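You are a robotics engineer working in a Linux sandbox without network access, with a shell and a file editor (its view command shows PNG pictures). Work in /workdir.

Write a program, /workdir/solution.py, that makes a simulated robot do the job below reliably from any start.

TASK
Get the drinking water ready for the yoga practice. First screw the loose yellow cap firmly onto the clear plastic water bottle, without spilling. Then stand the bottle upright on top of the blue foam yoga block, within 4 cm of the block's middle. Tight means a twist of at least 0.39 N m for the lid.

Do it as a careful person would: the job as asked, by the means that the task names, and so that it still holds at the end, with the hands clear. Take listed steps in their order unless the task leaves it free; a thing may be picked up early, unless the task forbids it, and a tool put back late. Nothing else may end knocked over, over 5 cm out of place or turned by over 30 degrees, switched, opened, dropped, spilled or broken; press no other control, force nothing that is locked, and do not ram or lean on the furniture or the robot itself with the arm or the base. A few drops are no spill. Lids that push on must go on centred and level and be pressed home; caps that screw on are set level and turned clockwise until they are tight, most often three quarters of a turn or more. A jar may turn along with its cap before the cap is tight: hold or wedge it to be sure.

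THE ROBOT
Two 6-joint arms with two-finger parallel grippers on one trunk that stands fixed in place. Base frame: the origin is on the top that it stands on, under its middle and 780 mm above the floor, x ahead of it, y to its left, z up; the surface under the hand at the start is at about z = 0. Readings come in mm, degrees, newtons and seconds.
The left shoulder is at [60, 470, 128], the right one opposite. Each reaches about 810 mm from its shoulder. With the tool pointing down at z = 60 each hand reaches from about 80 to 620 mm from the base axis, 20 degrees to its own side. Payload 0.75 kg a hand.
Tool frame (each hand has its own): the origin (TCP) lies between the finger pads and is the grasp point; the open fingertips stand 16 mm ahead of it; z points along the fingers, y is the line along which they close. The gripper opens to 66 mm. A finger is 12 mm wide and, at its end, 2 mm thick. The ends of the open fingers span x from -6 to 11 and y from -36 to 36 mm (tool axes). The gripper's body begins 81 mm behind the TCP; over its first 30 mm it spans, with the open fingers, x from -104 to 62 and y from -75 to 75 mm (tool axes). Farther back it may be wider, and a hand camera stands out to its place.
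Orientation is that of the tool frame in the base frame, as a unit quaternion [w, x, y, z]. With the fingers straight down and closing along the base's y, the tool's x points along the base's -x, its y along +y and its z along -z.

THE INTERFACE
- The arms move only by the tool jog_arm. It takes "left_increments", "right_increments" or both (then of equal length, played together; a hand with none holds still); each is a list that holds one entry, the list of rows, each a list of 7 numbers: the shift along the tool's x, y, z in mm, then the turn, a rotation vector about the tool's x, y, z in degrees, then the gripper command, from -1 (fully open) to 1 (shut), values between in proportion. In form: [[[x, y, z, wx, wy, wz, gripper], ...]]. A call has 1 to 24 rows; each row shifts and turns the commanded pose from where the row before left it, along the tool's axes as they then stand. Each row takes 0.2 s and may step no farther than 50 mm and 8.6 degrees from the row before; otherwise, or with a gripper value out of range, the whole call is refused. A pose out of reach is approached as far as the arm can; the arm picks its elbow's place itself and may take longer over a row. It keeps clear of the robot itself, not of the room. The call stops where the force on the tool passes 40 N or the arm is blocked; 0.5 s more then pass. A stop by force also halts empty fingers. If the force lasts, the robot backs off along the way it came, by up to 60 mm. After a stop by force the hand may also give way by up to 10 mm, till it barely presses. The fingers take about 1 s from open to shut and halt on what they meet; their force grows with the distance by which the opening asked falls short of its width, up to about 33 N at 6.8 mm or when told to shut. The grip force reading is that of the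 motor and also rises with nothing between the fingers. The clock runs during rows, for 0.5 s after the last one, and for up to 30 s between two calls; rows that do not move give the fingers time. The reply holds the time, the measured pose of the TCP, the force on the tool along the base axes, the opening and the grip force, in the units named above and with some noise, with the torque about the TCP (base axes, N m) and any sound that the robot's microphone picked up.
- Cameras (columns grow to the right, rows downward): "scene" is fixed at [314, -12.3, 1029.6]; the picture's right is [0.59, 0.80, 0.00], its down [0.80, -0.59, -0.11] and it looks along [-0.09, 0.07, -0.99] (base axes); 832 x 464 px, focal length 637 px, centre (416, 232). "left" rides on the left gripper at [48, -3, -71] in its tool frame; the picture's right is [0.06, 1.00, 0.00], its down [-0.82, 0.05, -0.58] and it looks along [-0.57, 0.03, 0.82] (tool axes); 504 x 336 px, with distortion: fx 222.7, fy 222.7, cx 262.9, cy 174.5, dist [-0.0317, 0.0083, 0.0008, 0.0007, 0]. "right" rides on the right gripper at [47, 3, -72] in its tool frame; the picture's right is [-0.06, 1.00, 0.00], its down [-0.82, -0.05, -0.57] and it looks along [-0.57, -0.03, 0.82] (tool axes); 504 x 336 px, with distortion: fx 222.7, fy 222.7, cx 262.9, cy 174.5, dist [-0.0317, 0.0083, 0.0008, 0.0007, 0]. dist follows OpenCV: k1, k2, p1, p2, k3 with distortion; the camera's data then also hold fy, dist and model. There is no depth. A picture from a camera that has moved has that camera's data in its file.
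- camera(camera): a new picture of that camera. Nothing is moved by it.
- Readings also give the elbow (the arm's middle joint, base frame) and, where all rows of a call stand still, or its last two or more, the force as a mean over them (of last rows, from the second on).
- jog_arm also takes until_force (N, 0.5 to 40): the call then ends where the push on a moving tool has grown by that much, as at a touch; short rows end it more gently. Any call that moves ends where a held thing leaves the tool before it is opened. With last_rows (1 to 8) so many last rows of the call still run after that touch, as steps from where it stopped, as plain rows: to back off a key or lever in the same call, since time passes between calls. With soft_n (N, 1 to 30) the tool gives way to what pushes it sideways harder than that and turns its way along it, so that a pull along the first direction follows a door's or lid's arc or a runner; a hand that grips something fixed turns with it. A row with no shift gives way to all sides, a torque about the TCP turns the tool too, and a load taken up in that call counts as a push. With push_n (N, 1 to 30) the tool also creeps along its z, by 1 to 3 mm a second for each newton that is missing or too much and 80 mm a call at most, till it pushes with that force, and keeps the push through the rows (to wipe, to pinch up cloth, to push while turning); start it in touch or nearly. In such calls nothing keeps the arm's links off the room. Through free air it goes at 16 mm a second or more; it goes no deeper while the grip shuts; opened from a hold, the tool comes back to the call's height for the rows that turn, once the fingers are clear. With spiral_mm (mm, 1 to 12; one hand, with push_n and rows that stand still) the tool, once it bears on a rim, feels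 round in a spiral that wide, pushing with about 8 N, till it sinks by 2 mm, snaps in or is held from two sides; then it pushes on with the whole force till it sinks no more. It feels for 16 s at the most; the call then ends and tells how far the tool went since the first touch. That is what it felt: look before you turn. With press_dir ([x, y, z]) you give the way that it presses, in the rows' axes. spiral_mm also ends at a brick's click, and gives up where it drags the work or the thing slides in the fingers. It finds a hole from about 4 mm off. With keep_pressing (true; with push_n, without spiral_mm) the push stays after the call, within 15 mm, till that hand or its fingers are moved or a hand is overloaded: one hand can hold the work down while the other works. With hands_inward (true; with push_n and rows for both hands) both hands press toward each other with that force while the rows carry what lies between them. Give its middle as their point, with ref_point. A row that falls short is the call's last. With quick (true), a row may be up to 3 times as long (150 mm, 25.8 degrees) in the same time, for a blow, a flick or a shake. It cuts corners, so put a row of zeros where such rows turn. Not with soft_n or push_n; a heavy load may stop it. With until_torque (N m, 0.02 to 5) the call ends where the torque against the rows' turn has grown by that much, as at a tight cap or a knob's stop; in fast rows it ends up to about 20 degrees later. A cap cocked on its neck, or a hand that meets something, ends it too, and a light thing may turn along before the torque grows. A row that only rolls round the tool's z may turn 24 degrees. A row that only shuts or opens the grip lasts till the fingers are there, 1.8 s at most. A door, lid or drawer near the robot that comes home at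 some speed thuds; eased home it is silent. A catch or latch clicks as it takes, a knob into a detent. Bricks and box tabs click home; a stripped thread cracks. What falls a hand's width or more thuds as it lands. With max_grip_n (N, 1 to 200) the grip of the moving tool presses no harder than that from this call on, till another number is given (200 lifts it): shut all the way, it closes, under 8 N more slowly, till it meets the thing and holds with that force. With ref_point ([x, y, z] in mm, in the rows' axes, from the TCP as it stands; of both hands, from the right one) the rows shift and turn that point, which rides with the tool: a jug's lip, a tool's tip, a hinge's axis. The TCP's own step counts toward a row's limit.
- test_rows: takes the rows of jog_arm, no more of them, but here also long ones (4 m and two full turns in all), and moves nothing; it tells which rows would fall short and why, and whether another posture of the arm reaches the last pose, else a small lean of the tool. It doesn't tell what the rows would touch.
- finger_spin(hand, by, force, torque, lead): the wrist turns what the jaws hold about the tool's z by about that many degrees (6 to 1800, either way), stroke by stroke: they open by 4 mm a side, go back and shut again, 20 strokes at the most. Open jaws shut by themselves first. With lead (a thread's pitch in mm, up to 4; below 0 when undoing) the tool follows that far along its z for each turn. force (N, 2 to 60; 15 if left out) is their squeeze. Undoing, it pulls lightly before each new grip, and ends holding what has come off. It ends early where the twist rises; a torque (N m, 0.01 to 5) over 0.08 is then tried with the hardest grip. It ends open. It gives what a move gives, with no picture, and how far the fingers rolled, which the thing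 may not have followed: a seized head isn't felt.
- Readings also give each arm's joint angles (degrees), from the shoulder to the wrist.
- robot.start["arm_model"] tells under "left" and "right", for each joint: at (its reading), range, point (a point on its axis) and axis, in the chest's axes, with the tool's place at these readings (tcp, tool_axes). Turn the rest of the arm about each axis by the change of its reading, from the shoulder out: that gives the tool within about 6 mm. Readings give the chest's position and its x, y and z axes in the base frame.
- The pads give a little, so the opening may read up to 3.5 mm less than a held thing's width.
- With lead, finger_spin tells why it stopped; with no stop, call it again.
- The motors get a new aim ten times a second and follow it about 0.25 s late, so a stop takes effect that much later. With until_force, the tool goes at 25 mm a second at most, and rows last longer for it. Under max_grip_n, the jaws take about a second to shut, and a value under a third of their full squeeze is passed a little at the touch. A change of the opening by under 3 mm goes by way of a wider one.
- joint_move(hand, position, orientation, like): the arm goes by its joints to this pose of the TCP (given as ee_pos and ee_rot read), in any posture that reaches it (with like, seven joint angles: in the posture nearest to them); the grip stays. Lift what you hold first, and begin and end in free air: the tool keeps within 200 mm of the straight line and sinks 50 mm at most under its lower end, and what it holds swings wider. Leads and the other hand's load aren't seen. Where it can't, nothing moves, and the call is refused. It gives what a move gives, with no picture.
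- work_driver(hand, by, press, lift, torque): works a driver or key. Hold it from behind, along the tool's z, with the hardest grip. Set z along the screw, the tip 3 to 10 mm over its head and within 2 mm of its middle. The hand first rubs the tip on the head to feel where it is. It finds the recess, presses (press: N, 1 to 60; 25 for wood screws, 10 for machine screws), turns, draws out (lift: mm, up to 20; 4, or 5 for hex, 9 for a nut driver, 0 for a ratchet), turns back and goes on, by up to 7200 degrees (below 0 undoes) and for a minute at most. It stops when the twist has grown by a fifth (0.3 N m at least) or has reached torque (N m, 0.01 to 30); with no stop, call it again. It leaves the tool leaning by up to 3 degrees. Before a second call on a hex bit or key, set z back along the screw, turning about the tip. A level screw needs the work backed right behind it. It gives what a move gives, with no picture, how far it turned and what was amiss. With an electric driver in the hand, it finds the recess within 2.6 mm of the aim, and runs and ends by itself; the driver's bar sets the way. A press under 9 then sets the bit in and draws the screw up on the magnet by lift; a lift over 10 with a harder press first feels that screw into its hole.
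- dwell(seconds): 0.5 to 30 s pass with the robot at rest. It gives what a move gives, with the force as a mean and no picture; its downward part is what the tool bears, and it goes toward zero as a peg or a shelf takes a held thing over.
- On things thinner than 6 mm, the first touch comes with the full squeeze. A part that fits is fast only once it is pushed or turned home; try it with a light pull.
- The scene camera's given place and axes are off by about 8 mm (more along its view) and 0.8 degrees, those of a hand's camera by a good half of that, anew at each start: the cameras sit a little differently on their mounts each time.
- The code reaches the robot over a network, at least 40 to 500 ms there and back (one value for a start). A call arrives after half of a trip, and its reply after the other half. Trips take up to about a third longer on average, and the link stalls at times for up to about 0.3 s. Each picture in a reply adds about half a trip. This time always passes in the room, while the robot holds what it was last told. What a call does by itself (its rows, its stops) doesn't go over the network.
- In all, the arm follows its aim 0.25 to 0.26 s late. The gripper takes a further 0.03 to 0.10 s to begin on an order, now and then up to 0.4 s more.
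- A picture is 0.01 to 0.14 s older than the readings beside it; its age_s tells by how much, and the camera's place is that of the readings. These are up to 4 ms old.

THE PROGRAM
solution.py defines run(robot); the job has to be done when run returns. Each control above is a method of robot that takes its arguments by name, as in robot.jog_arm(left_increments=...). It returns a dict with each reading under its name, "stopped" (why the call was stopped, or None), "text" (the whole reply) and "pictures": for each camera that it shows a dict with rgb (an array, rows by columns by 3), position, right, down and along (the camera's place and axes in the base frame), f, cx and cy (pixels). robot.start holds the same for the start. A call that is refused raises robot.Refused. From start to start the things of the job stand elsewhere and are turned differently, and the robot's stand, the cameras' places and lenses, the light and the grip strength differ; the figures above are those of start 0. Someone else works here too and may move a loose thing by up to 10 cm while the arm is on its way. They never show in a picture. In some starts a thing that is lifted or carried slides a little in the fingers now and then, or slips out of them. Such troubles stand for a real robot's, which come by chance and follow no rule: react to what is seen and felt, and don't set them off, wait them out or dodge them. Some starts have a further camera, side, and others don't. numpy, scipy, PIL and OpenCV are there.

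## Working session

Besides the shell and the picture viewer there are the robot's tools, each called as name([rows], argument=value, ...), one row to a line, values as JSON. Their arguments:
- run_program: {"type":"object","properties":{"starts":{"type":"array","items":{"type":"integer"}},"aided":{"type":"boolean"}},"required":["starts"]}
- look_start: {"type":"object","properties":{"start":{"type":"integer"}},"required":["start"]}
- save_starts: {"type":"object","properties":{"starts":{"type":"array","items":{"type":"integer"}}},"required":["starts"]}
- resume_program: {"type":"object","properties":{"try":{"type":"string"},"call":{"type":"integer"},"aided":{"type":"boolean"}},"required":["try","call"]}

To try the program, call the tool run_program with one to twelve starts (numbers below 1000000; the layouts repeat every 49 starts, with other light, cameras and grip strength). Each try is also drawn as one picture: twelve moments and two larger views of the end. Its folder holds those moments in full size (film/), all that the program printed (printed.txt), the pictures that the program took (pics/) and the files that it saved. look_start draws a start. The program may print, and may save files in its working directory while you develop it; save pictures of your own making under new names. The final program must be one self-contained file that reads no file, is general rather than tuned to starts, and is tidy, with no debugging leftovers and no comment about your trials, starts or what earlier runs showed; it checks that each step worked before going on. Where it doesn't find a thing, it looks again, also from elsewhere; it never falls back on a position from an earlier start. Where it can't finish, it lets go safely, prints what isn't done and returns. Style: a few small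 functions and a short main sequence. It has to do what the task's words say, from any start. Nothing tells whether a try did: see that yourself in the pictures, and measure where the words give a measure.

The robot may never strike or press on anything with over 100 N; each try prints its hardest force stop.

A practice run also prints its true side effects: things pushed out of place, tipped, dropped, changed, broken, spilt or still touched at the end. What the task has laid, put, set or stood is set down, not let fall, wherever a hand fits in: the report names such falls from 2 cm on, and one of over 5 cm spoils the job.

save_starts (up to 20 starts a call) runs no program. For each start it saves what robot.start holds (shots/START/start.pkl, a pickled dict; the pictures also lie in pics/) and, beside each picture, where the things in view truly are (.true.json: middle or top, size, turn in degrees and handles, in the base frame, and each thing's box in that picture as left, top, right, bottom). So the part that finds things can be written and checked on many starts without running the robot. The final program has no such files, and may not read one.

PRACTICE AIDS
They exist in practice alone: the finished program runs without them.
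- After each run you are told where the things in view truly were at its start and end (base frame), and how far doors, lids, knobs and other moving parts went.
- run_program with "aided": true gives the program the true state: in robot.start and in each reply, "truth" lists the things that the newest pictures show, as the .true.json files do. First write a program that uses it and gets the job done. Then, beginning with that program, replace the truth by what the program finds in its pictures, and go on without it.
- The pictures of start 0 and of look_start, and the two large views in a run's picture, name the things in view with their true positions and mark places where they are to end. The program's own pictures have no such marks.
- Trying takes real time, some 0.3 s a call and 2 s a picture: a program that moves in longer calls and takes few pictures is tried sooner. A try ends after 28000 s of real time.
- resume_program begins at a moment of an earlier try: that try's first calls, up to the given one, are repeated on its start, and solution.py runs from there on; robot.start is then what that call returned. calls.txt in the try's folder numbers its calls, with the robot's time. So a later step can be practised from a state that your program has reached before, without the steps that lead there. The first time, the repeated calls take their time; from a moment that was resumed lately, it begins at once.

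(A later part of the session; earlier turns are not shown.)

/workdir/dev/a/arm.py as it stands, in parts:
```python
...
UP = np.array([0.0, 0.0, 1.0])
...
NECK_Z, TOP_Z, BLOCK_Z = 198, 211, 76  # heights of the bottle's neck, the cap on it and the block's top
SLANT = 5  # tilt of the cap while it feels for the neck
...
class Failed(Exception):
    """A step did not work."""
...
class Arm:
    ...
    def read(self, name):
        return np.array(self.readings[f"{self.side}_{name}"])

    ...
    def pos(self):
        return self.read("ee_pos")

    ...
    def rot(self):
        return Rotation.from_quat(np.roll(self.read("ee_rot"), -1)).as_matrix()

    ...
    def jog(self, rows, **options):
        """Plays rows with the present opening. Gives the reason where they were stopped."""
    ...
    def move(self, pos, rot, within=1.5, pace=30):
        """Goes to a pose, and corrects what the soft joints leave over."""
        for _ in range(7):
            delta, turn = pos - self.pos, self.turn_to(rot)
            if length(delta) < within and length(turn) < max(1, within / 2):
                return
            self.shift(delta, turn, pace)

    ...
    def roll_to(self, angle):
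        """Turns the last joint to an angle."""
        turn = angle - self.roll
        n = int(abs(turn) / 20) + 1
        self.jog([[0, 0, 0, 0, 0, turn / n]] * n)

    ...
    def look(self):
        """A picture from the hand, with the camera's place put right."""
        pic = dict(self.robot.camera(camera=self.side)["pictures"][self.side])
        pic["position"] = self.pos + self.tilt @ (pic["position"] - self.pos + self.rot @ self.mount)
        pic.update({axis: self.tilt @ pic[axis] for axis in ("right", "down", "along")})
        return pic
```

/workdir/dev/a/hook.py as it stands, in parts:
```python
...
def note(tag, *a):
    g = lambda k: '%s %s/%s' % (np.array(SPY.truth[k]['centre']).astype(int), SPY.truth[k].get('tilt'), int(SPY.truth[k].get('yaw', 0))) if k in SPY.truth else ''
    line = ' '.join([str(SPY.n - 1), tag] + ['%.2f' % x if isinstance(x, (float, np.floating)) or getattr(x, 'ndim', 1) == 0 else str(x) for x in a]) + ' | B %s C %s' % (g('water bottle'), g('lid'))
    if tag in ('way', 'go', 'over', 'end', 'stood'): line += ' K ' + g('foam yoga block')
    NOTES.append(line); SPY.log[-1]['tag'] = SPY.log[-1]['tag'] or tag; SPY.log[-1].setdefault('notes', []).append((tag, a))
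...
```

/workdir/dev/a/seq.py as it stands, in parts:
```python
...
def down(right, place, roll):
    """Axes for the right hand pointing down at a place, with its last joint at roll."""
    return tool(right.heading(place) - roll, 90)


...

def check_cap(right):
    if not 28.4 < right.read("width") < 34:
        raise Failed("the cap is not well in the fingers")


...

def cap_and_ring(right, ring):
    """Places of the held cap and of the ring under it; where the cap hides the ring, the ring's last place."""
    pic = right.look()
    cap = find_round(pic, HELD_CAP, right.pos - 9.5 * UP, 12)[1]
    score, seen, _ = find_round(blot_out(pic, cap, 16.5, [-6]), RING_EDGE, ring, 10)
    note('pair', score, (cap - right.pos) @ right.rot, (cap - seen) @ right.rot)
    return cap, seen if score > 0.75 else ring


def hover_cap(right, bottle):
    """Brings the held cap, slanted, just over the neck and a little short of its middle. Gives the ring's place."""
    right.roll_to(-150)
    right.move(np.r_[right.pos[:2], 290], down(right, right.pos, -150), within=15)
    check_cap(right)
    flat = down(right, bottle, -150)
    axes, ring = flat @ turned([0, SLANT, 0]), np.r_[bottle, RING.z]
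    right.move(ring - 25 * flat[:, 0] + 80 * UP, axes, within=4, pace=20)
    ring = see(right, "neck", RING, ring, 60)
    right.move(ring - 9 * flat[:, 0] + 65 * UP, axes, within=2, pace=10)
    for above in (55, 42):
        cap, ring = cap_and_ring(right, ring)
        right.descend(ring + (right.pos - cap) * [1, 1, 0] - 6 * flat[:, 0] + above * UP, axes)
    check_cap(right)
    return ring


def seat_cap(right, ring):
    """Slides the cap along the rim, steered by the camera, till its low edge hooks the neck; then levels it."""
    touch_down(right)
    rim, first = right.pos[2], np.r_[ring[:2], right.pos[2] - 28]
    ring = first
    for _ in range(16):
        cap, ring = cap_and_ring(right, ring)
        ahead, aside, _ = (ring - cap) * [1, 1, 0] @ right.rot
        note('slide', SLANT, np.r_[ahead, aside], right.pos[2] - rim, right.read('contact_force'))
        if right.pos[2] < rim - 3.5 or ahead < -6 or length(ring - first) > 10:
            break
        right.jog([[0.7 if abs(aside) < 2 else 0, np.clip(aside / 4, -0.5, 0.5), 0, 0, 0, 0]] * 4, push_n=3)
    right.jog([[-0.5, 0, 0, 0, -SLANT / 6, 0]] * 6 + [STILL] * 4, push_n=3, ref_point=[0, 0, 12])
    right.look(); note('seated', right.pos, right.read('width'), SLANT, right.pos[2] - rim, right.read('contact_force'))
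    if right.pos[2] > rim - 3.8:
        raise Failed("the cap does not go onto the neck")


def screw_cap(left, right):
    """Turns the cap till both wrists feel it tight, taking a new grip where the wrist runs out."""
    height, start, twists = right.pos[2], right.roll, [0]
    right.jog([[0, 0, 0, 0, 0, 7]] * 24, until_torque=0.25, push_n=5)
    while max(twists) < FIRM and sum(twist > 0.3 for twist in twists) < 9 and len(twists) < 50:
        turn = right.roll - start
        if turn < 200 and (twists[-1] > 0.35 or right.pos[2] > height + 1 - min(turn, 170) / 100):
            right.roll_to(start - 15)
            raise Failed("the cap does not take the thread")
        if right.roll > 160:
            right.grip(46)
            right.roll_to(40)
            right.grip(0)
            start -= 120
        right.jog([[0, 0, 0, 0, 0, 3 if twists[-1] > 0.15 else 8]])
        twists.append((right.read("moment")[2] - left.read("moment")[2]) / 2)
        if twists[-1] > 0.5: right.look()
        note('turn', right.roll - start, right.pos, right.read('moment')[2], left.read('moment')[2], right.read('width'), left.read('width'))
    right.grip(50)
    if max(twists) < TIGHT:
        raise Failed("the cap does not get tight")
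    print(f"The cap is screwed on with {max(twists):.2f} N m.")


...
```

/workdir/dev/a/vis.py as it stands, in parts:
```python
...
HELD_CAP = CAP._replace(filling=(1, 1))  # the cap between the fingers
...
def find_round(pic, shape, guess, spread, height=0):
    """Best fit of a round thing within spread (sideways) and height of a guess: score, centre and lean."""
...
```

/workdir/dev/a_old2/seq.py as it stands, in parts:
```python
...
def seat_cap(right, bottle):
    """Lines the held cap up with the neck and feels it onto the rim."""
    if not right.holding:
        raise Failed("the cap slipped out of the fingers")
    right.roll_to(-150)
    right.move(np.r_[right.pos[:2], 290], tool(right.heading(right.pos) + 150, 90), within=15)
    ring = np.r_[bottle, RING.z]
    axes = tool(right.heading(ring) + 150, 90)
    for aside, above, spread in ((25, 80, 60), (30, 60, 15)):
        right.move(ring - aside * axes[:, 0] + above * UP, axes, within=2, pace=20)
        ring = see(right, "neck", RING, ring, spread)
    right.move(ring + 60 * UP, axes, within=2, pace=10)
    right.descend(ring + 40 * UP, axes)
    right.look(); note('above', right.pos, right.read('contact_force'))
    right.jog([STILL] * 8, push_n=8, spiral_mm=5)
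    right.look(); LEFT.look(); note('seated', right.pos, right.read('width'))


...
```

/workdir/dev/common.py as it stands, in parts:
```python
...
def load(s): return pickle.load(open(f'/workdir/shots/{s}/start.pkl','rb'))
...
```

```bash
cd /workdir/dev; cat a/arm.py; cat a/vis.py
```

```text
"""Screws the yellow cap onto the water bottle and stands the bottle on the yoga block.

The left hand, held level, carries and steadies the bottle; the right hand, pointing down, handles the cap.
Lengths are in mm, angles in degrees, places in the base frame.
"""
from collections import namedtuple

import cv2
import numpy as np
from scipy.ndimage import map_coordinates
from scipy.spatial.transform import Rotation

UP = np.array([0.0, 0.0, 1.0])
STILL = [0] * 6
SHOULDER = {"left": np.array([60.0, 470.0]), "right": np.array([60.0, -470.0])}
WORK_AREA = np.array([300.0, -100.0])  # middle of the search for bottle and cap
BLOCK_AREA = np.array([300.0, 170.0])  # middle of the search for the block
CAP_REST = np.array([296.0, -360.0])  # where the cap waits while the bottle is moved
TRUNK = 90  # radius that the robot's trunk takes up
LEFT_REACH, LEFT_LIMIT = 650, 695  # easy and utmost reach of the level left hand
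RIGHT_REACH = 440  # easy reach of the right hand over the bottle
OPEN = 66  # full opening of a gripper
PAD_MIDDLE = 2.5  # middle of the finger pads along the tool's x
NECK_Z, TOP_Z, BLOCK_Z = 198, 211, 76  # heights of the bottle's neck, the cap on it and the block's top
SLANT = 5  # tilt of the cap while it feels for the neck
TIGHT, FIRM = 0.39, 0.6  # least and aimed twist of the cap, in N m
TRIES = 5


class Failed(Exception):
    """A step did not work."""


def length(v):
    return np.linalg.norm(v, axis=-1)


def unit(v):
    return v / length(v)[..., None]


def bearing(v):
    return np.degrees(np.arctan2(v[1], v[0]))


def toward(angle):
    return np.array([np.cos(np.radians(angle)), np.sin(np.radians(angle))])


def turned(rotvec):
    return Rotation.from_rotvec(rotvec, degrees=True).as_matrix()


def tool(yaw, pitch):
    """Tool axes for a heading and a pitch (0 is level, 90 straight down)."""
    return turned([0, 0, yaw]) @ turned([0, 90 + pitch, 0])


class Arm:
    """One arm, steered by its readings.

    lean is the hand's measured tilt against them, in the arm's own axes; released is where it last let the bottle go.
    """

    def __init__(self, robot, side, readings):
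        self.robot, self.side, self.readings = robot, side, readings
        self.shoulder, self.opening, self.lean, self.released = SHOULDER[side], OPEN, np.zeros(3), None
        self.mount = mount_offset(readings["pictures"][side], self.pos, self.rot, self.read("width"))

    def read(self, name):
        return np.array(self.readings[f"{self.side}_{name}"])

    @property
    def pos(self):
        return self.read("ee_pos")

    @property
    def rot(self):
        return Rotation.from_quat(np.roll(self.read("ee_rot"), -1)).as_matrix()

    @property
    def roll(self):
        return self.read("joint angles")[6]

    @property
    def holding(self):
        return self.opening == 0 and self.read("width") > 18

    @property
    def tilt(self):
        return turned(turned([0, 0, self.heading(self.pos)]) @ self.lean)

    def heading(self, place):
        return bearing(place[:2] - self.shoulder)

    def reach(self, place):
        return length(place[..., :2] - self.shoulder)

    def stance(self, place):
        """Axes for holding the bottle: steep for the right hand, level for the left, which turns aside near its
        shoulder to keep the elbow from swinging back."""
        if self.side == "right":
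            return tool(self.heading(place), 70)
        return tool(self.heading(place) - np.clip((470 - self.reach(place)) / 4, 0, 44), 0)

    def out(self, heading, reach, z):
        """The place at a heading and a reach from the shoulder."""
        return np.r_[self.shoulder + reach * toward(heading), z]

    def turn_to(self, rot):
        return Rotation.from_matrix(rot @ (self.tilt @ self.rot).T).as_rotvec(degrees=True)

    def jog(self, rows, **options):
        """Plays rows with the present opening. Gives the reason where they were stopped."""
        rows = [[*map(float, row), 1 - 2 * self.opening / OPEN] for row in rows]
        for i in range(0, len(rows), 24):
            reply = self.robot.jog_arm(**{f"{self.side}_increments": [rows[i:i + 24]]}, **options)
            self.readings.update(reply)
            if reply["stopped"]:
                return reply["stopped"]

    def shift(self, delta, turn=(0, 0, 0), pace=30):
        """Shifts and turns the hand, both in base axes, by at most pace mm a row."""
        n = int(max(length(delta) / pace, length(turn) / min(7, pace / 3))) + 1
        step, twist = np.divide(delta, n), np.divide(turn, n)
        axes = [turned(twist * i) @ self.rot for i in range(n)]
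        stopped = self.jog([[*step @ a, *twist @ a] for a in axes])
        if stopped:
            raise Failed(stopped)

    def move(self, pos, rot, within=1.5, pace=30):
        """Goes to a pose, and corrects what the soft joints leave over."""
        for _ in range(7):
            delta, turn = pos - self.pos, self.turn_to(rot)
            if length(delta) < within and length(turn) < max(1, within / 2):
                return
            self.shift(delta, turn, pace)

    def descend(self, pos, rot):
        """Comes down to a pose, or till the hand bears on something, with no turning back: joint friction would
        then push it aside."""
        heights = [np.inf] * 3 + [self.pos[2]]
        for _ in range(40):
            delta = pos - self.pos
            if delta[2] > -1.5 or (heights[-4] - heights[-1] < 3 and self.read("contact_force")[2] > 7):
                return
            self.shift(np.r_[delta[:2], max(delta[2], -7)], self.turn_to(rot), pace=4)
            heights.append(self.pos[2])

    def roll_to(self, angle):
        """Turns the last joint to an angle."""
        turn = angle - self.roll
        n = int(abs(turn) / 20) + 1
        self.jog([[0, 0, 0, 0, 0, turn / n]] * n)

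    def grip(self, opening):
        self.opening = opening
        if self.jog([STILL] * 2):
            self.jog([STILL] * 2)
        return self.read("width")

    def look(self):
        """A picture from the hand, with the camera's place put right."""
        pic = dict(self.robot.camera(camera=self.side)["pictures"][self.side])
        pic["position"] = self.pos + self.tilt @ (pic["position"] - self.pos + self.rot @ self.mount)
        pic.update({axis: self.tilt @ pic[axis] for axis in ("right", "down", "along")})
        return pic


def project(pic, points):
    """Pixel places of points given in the base frame."""
    c = (points - pic["position"]) @ np.transpose([pic["right"], pic["down"], pic["along"]])
    xy = c[..., :2] / np.maximum(c[..., 2:], 1)
    r2 = np.minimum((xy ** 2).sum(-1, keepdims=True), 4)
    k1, k2 = pic.get("dist", [0, 0])[:2]
    return xy * (1 + k1 * r2 + k2 * r2 ** 2) * [pic["f"], pic.get("fy", pic["f"])] + [pic["cx"], pic["cy"]]


def sample(pic, image, points):
    """Values of an image at points given in the base frame; NaN outside it."""
    u, v = np.moveaxis(project(pic, points), -1, 0)
    return map_coordinates(image, [v, u], order=1, cval=np.nan)


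def blot_out(pic, centre, radius, heights):
    """The picture with an upright cylinder painted black; heights count from its centre."""
    rims = np.vstack([np.c_[radius * toward(np.arange(0, 360, 15)).T, np.full(24, z)] for z in heights])
    outline = cv2.convexHull(project(pic, centre + rims).round().astype(np.int32))
    return dict(pic, rgb=cv2.fillConvexPoly(pic["rgb"].copy(), outline, (0, 0, 0)))


def lattice(spread, step):
    """Points of a regular grid round the origin."""
    ticks = [np.arange(-(s // d), s // d + 1) * d for s, d in zip(spread, np.broadcast_to(step, len(spread)))]
    return np.stack(np.meshgrid(*ticks), -1).reshape(-1, len(spread))


def channels(pic):
    return cv2.split(cv2.GaussianBlur(pic["rgb"].astype(np.float32), (0, 0), 0.6))


def yellowness(pic):
    red, green, blue = channels(pic)
    yellow = np.minimum.reduce([green, 0.85 * red, 2.7 * green - red]) - blue
    return np.clip((yellow / (green + 25) - 0.05) / 0.65, 0, 1)


def greyness(pic):
    """High on the clear bottle, low on wood, NaN on dark and on blue things."""
    red, green, blue = channels(pic)
    return np.where((red > 45) & (blue < 1.05 * red), 1 - 2 * yellowness(pic), np.nan)


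def blueness(pic):
    """1 on the block, -1 on the table, 0 on the dark arms."""
    red, green, blue = channels(pic)
    return np.clip(12 * (blue - red) / (green + 25) + 0.3, -1, 1) * np.clip((np.maximum(red, blue) - 35) / 20, 0, 1)


# An upright cylinder to look for: its colour measure, height and size, the arc of its outline that shows,
# the width of its edge, and how much a fit counts with a plain and with a coloured middle.
Round = namedtuple("Round", "colour z radius half_height arc edge filling")
RING = Round(yellowness, 201, 15.5, 2.5, 100, 0.8, (2, 0))  # the yellow ring on the open neck
RING_EDGE = RING._replace(arc=50, filling=(1, 1))  # what the held cap leaves to see of it
CAP = Round(yellowness, 6.5, 15.5, 5.5, 173, 0.8, (0, 1))  # the cap on the table
HELD_CAP = CAP._replace(filling=(1, 1))  # the cap between the fingers
TOP = CAP._replace(z=TOP_Z)  # the cap on the bottle, from above
HEAD = Round(yellowness, 213.5, 15.5, 2.5, 100, 0.8, (0.7, 1.5))  # the cap on the bottle, from below
BODY = Round(greyness, 75, 31, 66, 173, 3, (1, 1))  # the bottle's body


def outline_fit(pic, image, shape, places):
    """How well, from 0 to 1, an upright cylinder's outline shows at each place (x, y, z, sideways lean)."""
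    centre, lean = places[:, None, :3], np.radians(places[:, None, 3:])
    view = pic["position"] - centre
    near, above = unit(view * [1, 1, 0]), np.sign(view[..., 2:])
    up = UP * np.cos(lean) + np.cross(UP, near) * np.sin(lean)
    angles = np.radians(np.linspace(-shape.arc, shape.arc, 25))[:, None]
    radial = near * np.cos(angles) + np.cross(up, near) * np.sin(angles)
    facing = np.clip(((radial * view).sum(-1, keepdims=True) - shape.radius) / 10, -1, 1)
    edge = centre + shape.radius * radial - shape.half_height * facing * above * up
    gap = np.maximum(shape.edge, length(view)[..., None] / pic["f"])
    outward = gap * above * unit(np.cross(np.cross(up, radial), view))
    contrast = np.nan_to_num(sample(pic, image, edge - outward) - sample(pic, image, edge + outward))
    middle = np.nan_to_num(sample(pic, image, centre + 0.3 * shape.radius * radial[:, ::4])).mean(1)
    return np.clip(contrast / 0.3, -1, 1).mean(1) * np.minimum(1, np.interp(middle, (0, 1), shape.filling))


def refine(pic, image, shape, place, upright):
    """Improves a fit in ever finer steps; of equally good outlines it takes the outermost."""
    for size in (3, 2, 2, 1, 1, 0.6, 0.4, 0.2):
        view = place[:3] - pic["position"]
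        across = 0.6 * unit(np.cross(UP, view))
        free = np.c_[[across, np.cross(across, unit(view)), view / 40, 0 * UP], [0, 0, 0, 1.5]]
        axes = np.eye(4)[:2] if upright else free
        places = place + size * lattice([2] * len(axes), 1) @ axes
        places = places[abs(places[:, 3]) < 10]
        scores = outline_fit(pic, image, shape, places)
        index = (scores / length(places[:, :3] - pic["position"])).argmax()
        place = places[index]
    return scores[index], place[:3], place[3]


def find_round(pic, shape, guess, spread, height=0):
    """Best fit of a round thing within spread (sideways) and height of a guess: score, centre and lean."""
    image = shape.colour(pic)
    view = guess - pic["position"]
    step = shape.radius / 6
    stride = np.clip(step * length(view) / (abs(view[2]) + 1), step, length(view) / 20)
    points = guess + lattice((spread, spread, height), (stride, step, step)) @ turned([0, 0, bearing(view)]).T
    points = points[length(points[:, :2]) > TRUNK]
    reach = 2 * int(20 * pic["f"] / length(view)) + 1
    points = points[sample(pic, cv2.dilate(np.nan_to_num(image), np.ones((reach, reach))), points) > 0.5]
    if len(points) == 0:
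        return 0, guess, 0
    places = np.vstack([np.c_[points, np.full(len(points), lean)] for lean in ((-6, 0, 6) if height else (0,))])
    parts = np.array_split(places, len(places) // 4000 + 1)
    scores = np.concatenate([outline_fit(pic, image, shape, part) for part in parts])
    seeds = places[np.argsort(-scores / length(places[:, :3] - pic["position"]) ** 0.4)[:6]]
    fits = [refine(pic, image, shape, seed, height == 0) for seed in seeds]
    return max(fits, key=lambda fit: fit[0] / length(fit[1] - pic["position"]) ** 0.4)


def on_table(shape, near=WORK_AREA, spread=320):
    """A finder for a round thing that stands on the table."""
    return lambda pic: find_round(pic, shape, np.r_[near, shape.z], spread)[:2]


def find_block(pic):
    """Best fit of the block's footprint: the share of it that is seen, and its middle."""
    cells = BLOCK_AREA + lattice([420, 420], 4)
    image, n = blueness(pic), int(len(cells) ** 0.5)
    foot, top = (np.nan_to_num(sample(pic, image, np.c_[cells, np.full(n * n, z)])) for z in (2, BLOCK_Z - 2))
    footprint, best = np.minimum(foot, top).reshape(n, n), (0, BLOCK_AREA)
    for yaw in range(0, 180, 5):
        sides = lattice([140, 140], 4) @ np.transpose([toward(yaw), toward(yaw + 90)])
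        kernel = (np.abs(sides) < [114, 75]).all(1).reshape(71, 71)
        scores = cv2.filter2D(footprint, -1, kernel / kernel.sum(), borderType=cv2.BORDER_CONSTANT).ravel()
        if scores.max() > best[0]:
            best = scores.max(), cells[scores > scores.max() - 0.01].mean(0)
    return best


def mount_offset(pic, pos, rot, width):
    """Where a hand camera truly sits against its given place, in tool axes, from the open fingertips."""
    points, normals = [], []
    for s in (1, -1):
        y = s * width / 2
        for a, b, normal, n in (((-1, y, 16), (-6.4, y, -14), (-0.7, -0.7 * s, 0), 12),
                                ((8.6, y + 2.15 * s, 16), (14.6, y + 15 * s, -14), (0.7, 0, 0.7), 12),
                                ((-1, y, 16), (8.6, y, 16), (0, -s, 0), 6)):
            points += [np.add(a, np.subtract(b, a) * part) for part in np.linspace(0.12, 0.88, n)]
            normals += [normal] * n
    dark = np.log(np.clip(pic["rgb"].max(2).astype(np.float32), 25, 120))
    best = np.zeros(3)
    for spread, step, gap in ((14, 2, 2), (3, 1, 1), (1, 0.33, 0.6), (0.4, 0.1, 0.6)):
        offsets = best + lattice([spread] * 3, step)
        image = cv2.GaussianBlur(dark, (0, 0), max(gap, 0.8))
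        outside, inside = (sample(pic, image, pos + (points + side * np.array(normals) - offsets[:, None]) @ rot.T)
                           for side in (gap, -gap))
        fingers = np.clip(np.nan_to_num(outside - inside), -1, 1).reshape(len(offsets), 2, -1).mean(2)
        best = offsets[(fingers.min(1) + 0.5 * fingers.mean(1)).argmax()]
    return best
```

```bash
cd /workdir/dev; cat t38.py; echo ------; cat t36.py; echo -----; cat held.py; echo ----; cat build.sh strip.py; cat a/hook.py; cat summ.py; cp -r a a_old6
```

```text
import pickle,numpy as np,itertools,glob
np.set_printoptions(precision=2,suppress=True,linewidth=200)
O=pickle.load(open('t36_0.pkl','rb'))+pickle.load(open('t36_1.pkl','rb'))
G=[(k,list(g)) for k,g in itertools.groupby(O,lambda o:o['k'])]
print('first two looks depth',np.sort([o['b'][2] for k,g in G for o in g[:2]])[::-1][:24])
Sd=sorted([o for o in O if o['tag']=='seated'],key=lambda o:o['sb'])
print('seated',[(o['k'][0][9:],round(o['sb'],2),o['b'].round(1)) for o in Sd[:5]])
rows=[]
for path in sorted([r for i in '031,034,036,037,038,039,040,041,044'.split(',') for r in glob.glob(f'/workdir/runs/{i}_*')]):
    L=pickle.load(open(path+'/log.pkl','rb')); N=[(t,a,e) for e in L for t,a in e.get('notes',[]) if t in('slide','seated','turn')]
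    sl=[]
    for i,(t,a,e) in enumerate(N):
        if t=='slide': sl.append(a)
        if t=='seated':
            nxt=N[i+1][1][1][2]-a[0][2] if i+1<len(N) and N[i+1][0]=='turn' else np.nan
            rows.append([int(path.split('start')[1]),len(sl),*sl[0][1],*sl[-1][1],sl[-1][2],a[3],nxt]); sl=[]
A=np.array(rows); print('n first(ahead aside) last(ahead aside) drop seated turnsink'); print(np.nanpercentile(A[:,1:],[0,2,10,50,90,98,100],axis=0))
print(A[np.argsort(-A[:,4])[:5]]); print(A[np.argsort(-A[:,6])[:5]])
------
from held import *
import itertools,time
part=int(sys.argv[1]); out=[]
G=[(k,list(g)) for k,g in itertools.groupby(D,lambda d:(d['run'],d['k']))]
for k,g in G[part::2]:
    for d in g[:7]+[x for x in g[7:] if x['tag']=='seated']:
        p,R=P(d); guess=d['pos']-9.5*S.UP
        sa,a,_=S.find_round(p,S.HELD_CAP,guess,12)
        t=time.time(); sb,b,lean=S.find_round(p,S.HELD_CAP,guess,8,6); t=time.time()-t
        c=p['position']+(b-p['position'])*(guess[2]-p['position'][2])/(b[2]-p['position'][2])
        out.append(dict(k=k,n=d['n'],tag=d['tag'],sa=sa,sb=sb,a=(a-d['pos'])@R,b=(b-d['pos'])@R,c=(c-d['pos'])@R,lean=lean,t=t))
pickle.dump(out,open(f't36_{part}.pkl','wb'))
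-----
import sys; sys.path.insert(0,'/workdir')
import solution as S
from common import *
D=pickle.load(open('held.pkl','rb'))
def P(d):
    p=dec(d['pic']); T=S.turned(S.turned([0,0,S.bearing(d['pos'][:2]-S.SHOULDER['right'])])@d['lean'])
    p['position']=d['pos']+T@(p['position']-d['pos']+d['R']@d['mount']); p.update({a:T@p[a] for a in('right','down','along')}); return p,T@d['R']
def draw(p,c,im,col=(255,0,0)):
    for z in(-5.5,5.5):
        for u,v in S.project(p,c+np.c_[15.5*S.toward(np.arange(0,360,15)).T,np.full(24,z)]): cv2.circle(im,(int(u*3+1),int(v*3+1)),1,col,-1)
----
#!/bin/bash
cd /workdir/dev/a; cat arm.py vis.py seq.py hook.py > /workdir/solution.py; python3 -m pyflakes /workdir/solution.py 2>/dev/null || python3 -m py_compile /workdir/solution.py
import re
src=''.join(open(f'/workdir/dev/a/{n}.py').read() for n in('arm','vis','seq'))
out=[l for l in src.splitlines() if not re.match(r"\s*((arm|right)\.look\(\); )?note\(",l) and 'if twists[-1] > 0.5: right.look()' not in l]
open('/workdir/solution.py','w').write('\n'.join(out)+'\n')


import pickle
np.set_printoptions(precision=1, suppress=True, linewidth=220)
class Spy:
    def __init__(s, robot):
        s._r = robot; s.start = robot.start; s.Refused = robot.Refused; s.truth = {}; s.last = dict(robot.start); s.tag = 'start'; s.n = 0; s.log = []
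        s._note('start', {}, robot.start)
    def _note(s, name, kw, r):
        for t in r.get('truth') or []: s.truth[t['name']] = dict(t, n=s.n)
        s.last.update({k: v for k, v in r.items() if k.startswith(('left_', 'right_')) or k == 't'})
        pics = {c: dict(p, rgb=cv2.imencode('.png', p['rgb'])[1]) for c, p in (r.get('pictures') or {}).items()}
        extra = {k: v for k, v in r.items() if not k.startswith(('left_', 'right_', 'chest')) and k not in ('t', 'text', 'pictures', 'truth', 'arm_model') and v}
        s.log.append(dict(n=s.n, call=name, tag=s.tag, kw=kw, pics=pics, truth=dict(s.truth), extra=extra, text=r.get('text'), read={k: v for k, v in s.last.items() if k.startswith(('left_', 'right_')) or k == 't'}))
        extra = {k: v for k, v in extra.items() if 'stops so far' not in k and 'joints allow' not in k and 'head pan' not in k and 'joints allow' not in str(v)}
        if extra and name != 'start': NOTES.append('   ! %d %s %s' % (s.n, name, str(extra.get('stopped') or extra)[:260]))
        s.n += 1
    def __getattr__(s, name):
        def call(**kw):
            r = getattr(s._r, name)(**kw); s._note(name, kw, r); return r
        return call
    def tell(s, tag, h=None):
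        g = lambda k: (s.truth[k]['centre'], s.truth[k].get('yaw'), s.truth[k].get('tilt')) if k in s.truth else None
        print(s.n - 1, tag, *( [np.array(s.last[h + '_ee_pos']), 'w', s.last[h + '_width'], 'Mz', s.last[h + '_moment'][2], 'q7', s.last[h + '_joint angles'][6]] if h else []), 'B', g('water bottle'), 'C', g('lid'))
_run = run
NOTES = []
def note(tag, *a):
    g = lambda k: '%s %s/%s' % (np.array(SPY.truth[k]['centre']).astype(int), SPY.truth[k].get('tilt'), int(SPY.truth[k].get('yaw', 0))) if k in SPY.truth else ''
    line = ' '.join([str(SPY.n - 1), tag] + ['%.2f' % x if isinstance(x, (float, np.floating)) or getattr(x, 'ndim', 1) == 0 else str(x) for x in a]) + ' | B %s C %s' % (g('water bottle'), g('lid'))
    if tag in ('way', 'go', 'over', 'end', 'stood'): line += ' K ' + g('foam yoga block')
    NOTES.append(line); SPY.log[-1]['tag'] = SPY.log[-1]['tag'] or tag; SPY.log[-1].setdefault('notes', []).append((tag, a))
def run(robot):
    global SPY
    SPY = Spy(robot); SPY.tag = ''
    try: _run(SPY)
    except Exception as e:
        import traceback; NOTES.append(traceback.format_exc()); print('CRASH', SPY.n, repr(e)[:150], [f.name for f in traceback.extract_tb(e.__traceback__)][2:])
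    finally:
        pickle.dump(SPY.log, open('log.pkl', 'wb')); open('notes.txt', 'w').write('\n'.join(NOTES) + '\n')
import sys,glob,pickle,numpy as np
np.set_printoptions(precision=0,suppress=True,linewidth=250)
for path in sorted([r for i in sys.argv[1].split(',') for r in glob.glob(f'/workdir/runs/{i}_*')],key=lambda r:int(r.split('start')[1])):
    L=pickle.load(open(path+'/log.pkl','rb')); N=[(t,a,e) for e in L for t,a in e.get('notes',[])]
    g=lambda tag:[(a,e) for t,a,e in N if t==tag]
    mn=lambda tag,i:'%.2f'%min([a[i] for a,e in g(tag)]) if g(tag) else '-'
    T=L[-1]['truth']; o=path.split('/')[-1]
    if 'water bottle' in T and 'foam yoga block' in T:
        B,K,C=(np.array(T[k]['centre']) for k in('water bottle','foam yoga block','lid'))
        o+=' off %.0f z %.0f cap %.0f'%(np.linalg.norm((B-K)[:2]),B[2],C[2]-B[2])
        tilts=[e['truth']['water bottle']['tilt'] for e in L if 'water bottle' in e['truth']]; o+=' maxtilt %d'%max(tilts)
    tw=[(a[2]-a[3])/2 for a,e in g('turn')]
    if tw: o+=' twist %.2f@%.0f free %.2f n%d'%(max(tw),g('turn')[-1][0][0],tw[0],sum(t>0.3 for t in tw))
    o+=f" | ring {mn('ring',1)} head {mn('head',1)} cap {mn('cap',0)} neck {mn('neck',0)} ht {mn('height',1)} views {len(g('survey'))},{len(g('way'))}"
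    if g('pair'): o+=' held %.0f slides %d'%(g('pair')[-1][0][1][0],len(g('slide')))
    sl=[(e['n'],h[0]) for e in L for h in('left','right') if h+'_increments' in e['kw'] and e['kw'][h+'_increments'][0][-1][6]==1 and e['read'][h+'_finger_force']<10]
    if sl: o+=f' SLIP{sl}'
    if g('end'): o+=' end %s'%g('end')[-1][0][0]
    print(o,len(L),[ (e['n'],a[0][:40]) for a,e in g('FAILED')] or '')
```

```bash
cd /workdir/dev; python3 - <<'E'
import re
s=open('a/seq.py').read()
s=s.replace('''def cap_and_ring(right, ring):
    """Places of the held cap and of the ring under it; where the cap hides the ring, the ring's last place."""
    pic = right.look()
    cap = find_round(pic, HELD_CAP, right.pos - 9.5 * UP, 12)[1]
''','''def held_cap(right, pic):
    """Place of the cap between the fingers, taken at the depth at which it was gripped."""
    check_cap(right)
    gripped = right.pos - GRIP_DEPTH * UP
    score, seen, _ = find_round(pic, HELD_CAP, gripped, 8, 6)
    note('held', score, (seen - right.pos) @ right.rot)
    if (seen - right.pos) @ right.rot[:, 2] > GRIP_DEPTH + 7.5:
        raise Failed("the cap has slid in the fingers")
    ray = seen - pic["position"]
    return pic["position"] + ray * (gripped - pic["position"])[2] / ray[2]


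def cap_and_ring(right, ring):
    """Places of the held cap and of the ring under it; where the cap hides the ring, the ring's last place."""
    pic = right.look()
    cap = held_cap(right, pic)
''')
s=s.replace('''    right.roll_to(-150)
    right.move(np.r_[right.pos[:2], 290], down(right, right.pos, -150), within=15)
    check_cap(right)
''','''    right.roll_to(-150)
    for z in (70, 290):
        right.move(np.r_[right.pos[:2], z], down(right, right.pos, -150), within=15)
        held_cap(right, right.look())
''')
s=s.replace('''- 6 * flat[:, 0] + above * UP, axes)
    check_cap(right)
    return ring
''','''- 6 * flat[:, 0] + above * UP, axes)
    held_cap(right, right.look())
    return ring
''')
s=s.replace('''    right.jog([[-0.5, 0, 0, 0, -SLANT / 6, 0]] * 6''','''    if ahead > 2.5:
        raise Failed("the cap does not find the neck")
    right.jog([[-0.5, 0, 0, 0, -SLANT / 6, 0]] * 6''')
s=s.replace('''        turn = right.roll - start
        if turn < 200 and (twists[-1] > 0.35 or right.pos[2] > height + 1 - min(turn, 170) / 100):
''','''        check_cap(right)
        turn, sunk = right.roll - start, height - right.pos[2]
        if turn < 200 and (twists[-1] > 0.35 or not min(turn, 170) / 100 - 1 < sunk < 9):
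''')
open('a/seq.py','w').write(s)
s=open('a/arm.py').read()
s=s.replace("TRIES = 5","TRIES = 8").replace("NECK_Z, TOP_Z, BLOCK_Z = 198","GRIP_DEPTH = 9.5  # how far the held cap's middle lies ahead of the TCP\nNECK_Z, TOP_Z, BLOCK_Z = 198")
open('a/arm.py','w').write(s)
E
diff a_old6/seq.py a/seq.py; ./build.sh
python3 - <<'E'
import glob,pickle,numpy as np
W=[]
for path in sorted([r for i in '036,037,038,039,040,041,044'.split(',') for r in glob.glob(f'/workdir/runs/{i}_*')]):
    L=pickle.load(open(path+'/log.pkl','rb')); w=[float(a[4]) for e in L for t,a in e.get('notes',[]) if t=='turn']
    if w: W.append((min(w),max(w),path[-16:]))
W.sort(); print(W[:6]); print(sorted(W,key=lambda w:-w[1])[:5])
E
python3 -c "
import random; random.seed(77)
ls=list(range(40)); random.shuffle(ls); print([l+49*random.randrange(100,20000) for l in ls])"
```

```text
262a263,274
> def held_cap(right, pic):
>     """Place of the cap between the fingers, taken at the depth at which it was gripped."""
>     check_cap(right)
>     gripped = right.pos - GRIP_DEPTH * UP
>     score, seen, _ = find_round(pic, HELD_CAP, gripped, 8, 6)
>     note('held', score, (seen - right.pos) @ right.rot)
>     if (seen - right.pos) @ right.rot[:, 2] > GRIP_DEPTH + 7.5:
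>         raise Failed("the cap has slid in the fingers")
>     ray = seen - pic["position"]
>     return pic["position"] + ray * (gripped - pic["position"])[2] / ray[2]
> 
> 
266c278
<     cap = find_round(pic, HELD_CAP, right.pos - 9.5 * UP, 12)[1]
---
>     cap = held_cap(right, pic)
275,276c287,289
<     right.move(np.r_[right.pos[:2], 290], down(right, right.pos, -150), within=15)
<     check_cap(right)
---
>     for z in (70, 290):
>         right.move(np.r_[right.pos[:2], z], down(right, right.pos, -150), within=15)
>         held_cap(right, right.look())
285c298
<     check_cap(right)
---
>     held_cap(right, right.look())
300a314,315
>     if ahead > 2.5:
>         raise Failed("the cap does not find the neck")
312,313c327,329
<         turn = right.roll - start
<         if turn < 200 and (twists[-1] > 0.35 or right.pos[2] > height + 1 - min(turn, 170) / 100):
---
>         check_cap(right)
>         turn, sunk = right.roll - start, height - right.pos[2]
>         if turn < 200 and (twists[-1] > 0.35 or not min(turn, 170) / 100 - 1 < sunk < 9):
[(0.0, 30.4, '/044_start229149'), (28.9, 30.9, '/040_start254322'), (29.4, 29.5, '/044_start950326'), (29.5, 30.0, 'ns/044_start5671'), (29.6, 29.7, '/036_start267953'), (29.6, 29.7, '/038_start428077')]
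[(28.9, 30.9, '/040_start254322'), (29.8, 30.9, '/037_start910731'), (30.1, 30.9, '/040_start147075'), (29.7, 30.7, '/036_start724085'), (29.8, 30.7, '/040_start718506')]
[960754, 869906, 127402, 165207, 345381, 532947, 145788, 157312, 931150, 745471, 132284, 868704, 175885, 441504, 718978, 891280, 199930, 569162, 855428, 95429, 653666, 940168, 977287, 857427, 402788, 356769, 924424, 763196, 651395, 227034, 621961, 25467, 61280, 88757, 800961, 68245, 579783, 699830, 194207, 415977]
```

```bash
cd /workdir/dev; python3 - <<'E'
s=open('a/seq.py').read()
s=s.replace('''        check_cap(right)
        turn, sunk =''','''        if not right.holding:
            raise Failed("the cap has left the fingers")
        turn, sunk =''')
open('a/seq.py','w').write(s)
E
./build.sh; grep -n "def screw_cap" -A26 a/seq.py | head -40
```

```text
322:def screw_cap(left, right):
323-    """Turns the cap till both wrists feel it tight, taking a new grip where the wrist runs out."""
324-    height, start, twists = right.pos[2], right.roll, [0]
325-    right.jog([[0, 0, 0, 0, 0, 7]] * 24, until_torque=0.25, push_n=5)
326-    while max(twists) < FIRM and sum(twist > 0.3 for twist in twists) < 9 and len(twists) < 50:
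327-        if not right.holding:
328-            raise Failed("the cap has left the fingers")
329-        turn, sunk = right.roll - start, height - right.pos[2]
330-        if turn < 200 and (twists[-1] > 0.35 or not min(turn, 170) / 100 - 1 < sunk < 9):
331-            right.roll_to(start - 15)
332-            raise Failed("the cap does not take the thread")
333-        if right.roll > 160:
334-            right.grip(46)
335-            right.roll_to(40)
336-            right.grip(0)
337-            start -= 120
338-        right.jog([[0, 0, 0, 0, 0, 3 if twists[-1] > 0.15 else 8]])
339-        twists.append((right.read("moment")[2] - left.read("moment")[2]) / 2)
340-        if twists[-1] > 0.5: right.look()
341-        note('turn', right.roll - start, right.pos, right.read('moment')[2], left.read('moment')[2], right.read('width'), left.read('width'))
342-    right.grip(50)
343-    if max(twists) < TIGHT:
344-        raise Failed("the cap does not get tight")
345-    print(f"The cap is screwed on with {max(twists):.2f} N m.")
346-
347-
348-def free_right(right):
```

run_program(starts=[229149,376051,71,950326,960754,869906,127402,165207,345381,532947,145788,157312], aided=true)

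```text
start 229149: the program ran to its end; ended at 384 s after 304 calls; force stops 3, the hardest at 40 N; side effects: none; picture: runs/045_start229149/film.png
truly, at the start (base frame, mm): water bottle middle [453.0, -96.0, 107.0], turned 106.0 degrees; foam yoga block middle [248.0, 232.0, 38.0], turned 120.0 degrees; lid middle [280.0, -150.0, 7.0], turned -90.0 degrees
truly, at the end (base frame, mm): water bottle middle [333.0, -136.0, 107.0], turned 94.0 degrees; foam yoga block middle [248.0, 232.0, 38.0], turned 120.0 degrees; hand towel middle [541.0, 570.0, 3.0]
close_bottle: the cap has slid in the fingers
free_right: stopped in row 2 (right hand): the force on the tool passed its limit at 40 N (the readings are from after the stop); the commanded pose is now the measured one
free_right: stopped in row 2 (right hand): the force on the tool passed its limit at 40 N (the readings are from after the stop); the commanded pose is now the measured one
free_right: stopped in row 2 (right hand): the force on the tool passed its limit at 40 N (the readings are from after the stop); the commanded pose is now the measured one
close_bottle: stopped in row 4 (right hand): the held thing left the tool; the commanded pose is now the measured one
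close_bottle: the cap was not found
close_bottle: the cap was not found
close_bottle: the cap was not found
close_bottle: the cap was not found
close_bottle: the cap was not found
close_bottle: the cap was not found
Not done: the cap is not on tight, and the bottle is not on the block.

start 376051: the program ran to its end; ended at 499 s after 422 calls; force stops 4, the hardest at 43 N; side effects: none; picture: runs/045_start376051/film.png
truly, at the start (base frame, mm): water bottle middle [453.0, -96.0, 107.0], turned 106.0 degrees; foam yoga block middle [248.0, 232.0, 38.0], turned 120.0 degrees; lid middle [280.0, -150.0, 7.0], turned -90.0 degrees
truly, at the end (base frame, mm): 
close_bottle: the cap has slid in the fingers
free_right: stopped in row 2 (right hand): the force on the tool passed its limit at 42 N (the readings are from after the stop); the commanded pose is now the measured one
free_right: stopped in row 2 (right hand): the force on the tool passed its limit at 42 N (the readings are from after the stop); the commanded pose is now the measured one
free_right: stopped in row 1 (right hand): the force on the tool passed its limit at 40 N (the readings are from after the stop); the commanded pose is now the measured one
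close_bottle: stopped in row 5 (right hand): the held thing left the tool; the commanded pose is now the measured one
close_bottle: the cap does not go onto the neck
free_right: stopped in row 2 (right hand): the held thing left the tool; the commanded pose is now the measured one
close_bottle: the cap was not found
close_bottle: the cap was not found
close_bottle: the cap was not found
close_bottle: the cap was not found
close_bottle: the cap was not found
Not done: the cap is not on tight, and the bottle is not on the block.

start 71: the program ran to its end; ended at 342 s after 319 calls; force stops 0; side effects: none; picture: runs/045_start71/film.png
truly, at the start (base frame, mm): water bottle middle [169.0, -74.0, 107.0], turned 37.0 degrees; foam yoga block middle [285.0, 98.0, 38.0], turned -162.0 degrees; lid middle [230.0, -150.0, 7.0], turned -90.0 degrees; hand towel middle [491.0, 570.0, 3.0]; flaxseed eye pillow middle [226.0, -525.0, 12.0]; cork yoga block middle [420.0, -550.0, 38.0], turned -2.0 degrees
truly, at the end (base frame, mm): water bottle middle [276.0, 98.0, 183.0], turned 43.0 degrees; foam yoga block middle [285.0, 98.0, 38.0], turned -162.0 degrees; lid middle [276.0, 98.0, 286.0], turned -85.0 degrees; hand towel middle [491.0, 570.0, 3.0]
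The cap is screwed on with 0.65 N m.
The bottle stands 11 mm from the block's middle.

start 950326: the program ran to its end; ended at 318 s after 266 calls; force stops 1, the hardest at 56 N; side effects: none; picture: runs/045_start950326/film.png
truly, at the start (base frame, mm): water bottle middle [163.0, -142.0, 107.0], turned -162.0 degrees; foam yoga block middle [359.0, 126.0, 38.0], turned 166.0 degrees; lid middle [230.0, -250.0, 7.0], turned -90.0 degrees; hand towel middle [491.0, 470.0, 3.0]
truly, at the end (base frame, mm): water bottle middle [365.0, 123.0, 183.0], turned -135.0 degrees; foam yoga block middle [359.0, 126.0, 38.0], turned 166.0 degrees; hand towel middle [491.0, 470.0, 3.0]; lid middle [365.0, 123.0, 286.0], turned -65.0 degrees
The cap is screwed on with 0.74 N m.
The bottle stands 7 mm from the block's middle.

start 960754: the program ran to its end; ended at 344 s after 299 calls; force stops 0; side effects: none; picture: runs/045_start960754/film.png
truly, at the start (base frame, mm): water bottle middle [374.0, -52.0, 107.0], turned -5.0 degrees; foam yoga block middle [191.0, 95.0, 38.0], turned 165.0 degrees; lid middle [280.0, -200.0, 7.0], turned -90.0 degrees
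truly, at the end (base frame, mm): water bottle middle [203.0, 79.0, 183.0], turned -35.0 degrees; foam yoga block middle [191.0, 95.0, 38.0], turned 165.0 degrees; lid middle [203.0, 79.0, 286.0], turned -105.0 degrees; hand towel middle [541.0, 520.0, 3.0]
The cap is screwed on with 0.64 N m.
The bottle stands 18 mm from the block's middle.

start 869906: the program ran to its end; ended at 362 s after 379 calls; force stops 0; side effects: none; picture: runs/045_start869906/film.png
truly, at the start (base frame, mm): water bottle middle [349.0, 117.0, 107.0], turned -50.0 degrees; foam yoga block middle [398.0, 272.0, 38.0], turned -4.0 degrees; flaxseed eye pillow middle [276.0, -525.0, 12.0]; cork yoga block middle [470.0, -550.0, 38.0], turned -2.0 degrees
truly, at the end (base frame, mm): water bottle middle [396.0, 269.0, 183.0], turned -40.0 degrees; foam yoga block middle [398.0, 272.0, 38.0], turned -4.0 degrees; lid middle [396.0, 269.0, 286.0], turned -48.0 degrees; hand towel middle [541.0, 570.0, 3.0]
The cap is screwed on with 0.67 N m.
The bottle stands 1 mm from the block's middle.

start 127402: the program ran to its end; ended at 518 s after 355 calls; force stops 0; side effects: none; picture: runs/045_start127402/film.png
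truly, at the start (base frame, mm): water bottle middle [307.0, -80.0, 107.0], turned 121.0 degrees; foam yoga block middle [249.0, 262.0, 38.0], turned 104.0 degrees; lid middle [230.0, -150.0, 7.0], turned -90.0 degrees
truly, at the end (base frame, mm): water bottle middle [256.0, 270.0, 183.0], turned 89.0 degrees; foam yoga block middle [249.0, 262.0, 38.0], turned 104.0 degrees; lid middle [256.0, 270.0, 286.0], turned -106.0 degrees; hand towel middle [491.0, 570.0, 3.0]; flaxseed eye pillow middle [226.0, -525.0, 12.0]
The cap is screwed on with 0.62 N m.
The bottle stands 6 mm from the block's middle.

start 165207: the program ran to its end; ended at 399 s after 381 calls; force stops 0; side effects: none; picture: runs/045_start165207/film.png
truly, at the start (base frame, mm): water bottle middle [339.0, -1.0, 107.0], turned 46.0 degrees; foam yoga block middle [172.0, 232.0, 38.0], turned -28.0 degrees; lid middle [280.0, -200.0, 7.0], turned -90.0 degrees
truly, at the end (base frame, mm): water bottle middle [170.0, 230.0, 183.0], turned -10.0 degrees; foam yoga block middle [172.0, 232.0, 38.0], turned -28.0 degrees; lid middle [170.0, 230.0, 286.0], turned -128.0 degrees; hand towel middle [541.0, 520.0, 3.0]
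The cap is screwed on with 0.62 N m.
The bottle stands 4 mm from the block's middle.

start 345381: the program ran to its end; ended at 519 s after 407 calls; force stops 0; side effects: none; picture: runs/045_start345381/film.png
truly, at the start (base frame, mm): water bottle middle [469.0, 17.0, 107.0], turned 85.0 degrees; foam yoga block middle [232.0, 261.0, 38.0], turned -82.0 degrees; lid middle [280.0, -150.0, 7.0], turned -90.0 degrees
truly, at the end (base frame, mm): water bottle middle [237.0, 264.0, 183.0], turned 44.0 degrees; foam yoga block middle [232.0, 261.0, 38.0], turned -82.0 degrees; lid middle [237.0, 264.0, 286.0], turned -107.0 degrees; hand towel middle [541.0, 570.0, 3.0]
The cap is screwed on with 0.55 N m.
The bottle stands 12 mm from the block's middle.

start 532947: the program ran to its end; ended at 357 s after 308 calls; force stops 0; side effects: none; picture: runs/045_start532947/film.png
truly, at the start (base frame, mm): water bottle middle [329.0, -76.0, 107.0], turned -14.0 degrees; foam yoga block middle [409.0, 149.0, 38.0], turned 157.0 degrees; lid middle [280.0, -250.0, 7.0], turned -90.0 degrees; hand towel middle [541.0, 470.0, 3.0]
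truly, at the end (base frame, mm): water bottle middle [400.0, 154.0, 183.0], turned 6.0 degrees; foam yoga block middle [409.0, 149.0, 38.0], turned 157.0 degrees; lid middle [400.0, 154.0, 286.0], turned -60.0 degrees; hand towel middle [541.0, 470.0, 3.0]
The cap is screwed on with 0.63 N m.
The bottle stands 8 mm from the block's middle.

start 145788: the program ran to its end; ended at 680 s after 501 calls; force stops 0; side effects: none; picture: runs/045_start145788/film.png
truly, at the start (base frame, mm): water bottle middle [411.0, -73.0, 107.0], turned 120.0 degrees; foam yoga block middle [159.0, 230.0, 38.0], turned 5.0 degrees; lid middle [230.0, -200.0, 7.0], turned -90.0 degrees; hand towel middle [491.0, 520.0, 3.0]
truly, at the end (base frame, mm): water bottle middle [175.0, 252.0, 183.0], turned 62.0 degrees; foam yoga block middle [159.0, 230.0, 38.0], turned 5.0 degrees; lid middle [175.0, 252.0, 286.0], turned -126.0 degrees; hand towel middle [491.0, 520.0, 3.0]
The cap is screwed on with 0.58 N m.
The bottle stands 22 mm from the block's middle.

start 157312: the program ran to its end; ended at 388 s after 396 calls; force stops 0; side effects: none; picture: runs/045_start157312/film.png
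truly, at the start (base frame, mm): water bottle middle [169.0, -74.0, 107.0], turned 37.0 degrees; foam yoga block middle [285.0, 98.0, 38.0], turned -162.0 degrees; lid middle [230.0, -150.0, 7.0], turned -90.0 degrees; hand towel middle [491.0, 570.0, 3.0]; flaxseed eye pillow middle [226.0, -525.0, 12.0]; cork yoga block middle [420.0, -550.0, 38.0], turned -2.0 degrees
truly, at the end (base frame, mm): water bottle middle [274.0, 112.0, 183.0], turned 41.0 degrees; foam yoga block middle [285.0, 98.0, 38.0], turned -162.0 degrees; lid middle [274.0, 112.0, 286.0], turned -94.0 degrees; hand towel middle [491.0, 570.0, 3.0]
The cap is screwed on with 0.58 N m.
The bottle stands 18 mm from the block's middle.
```

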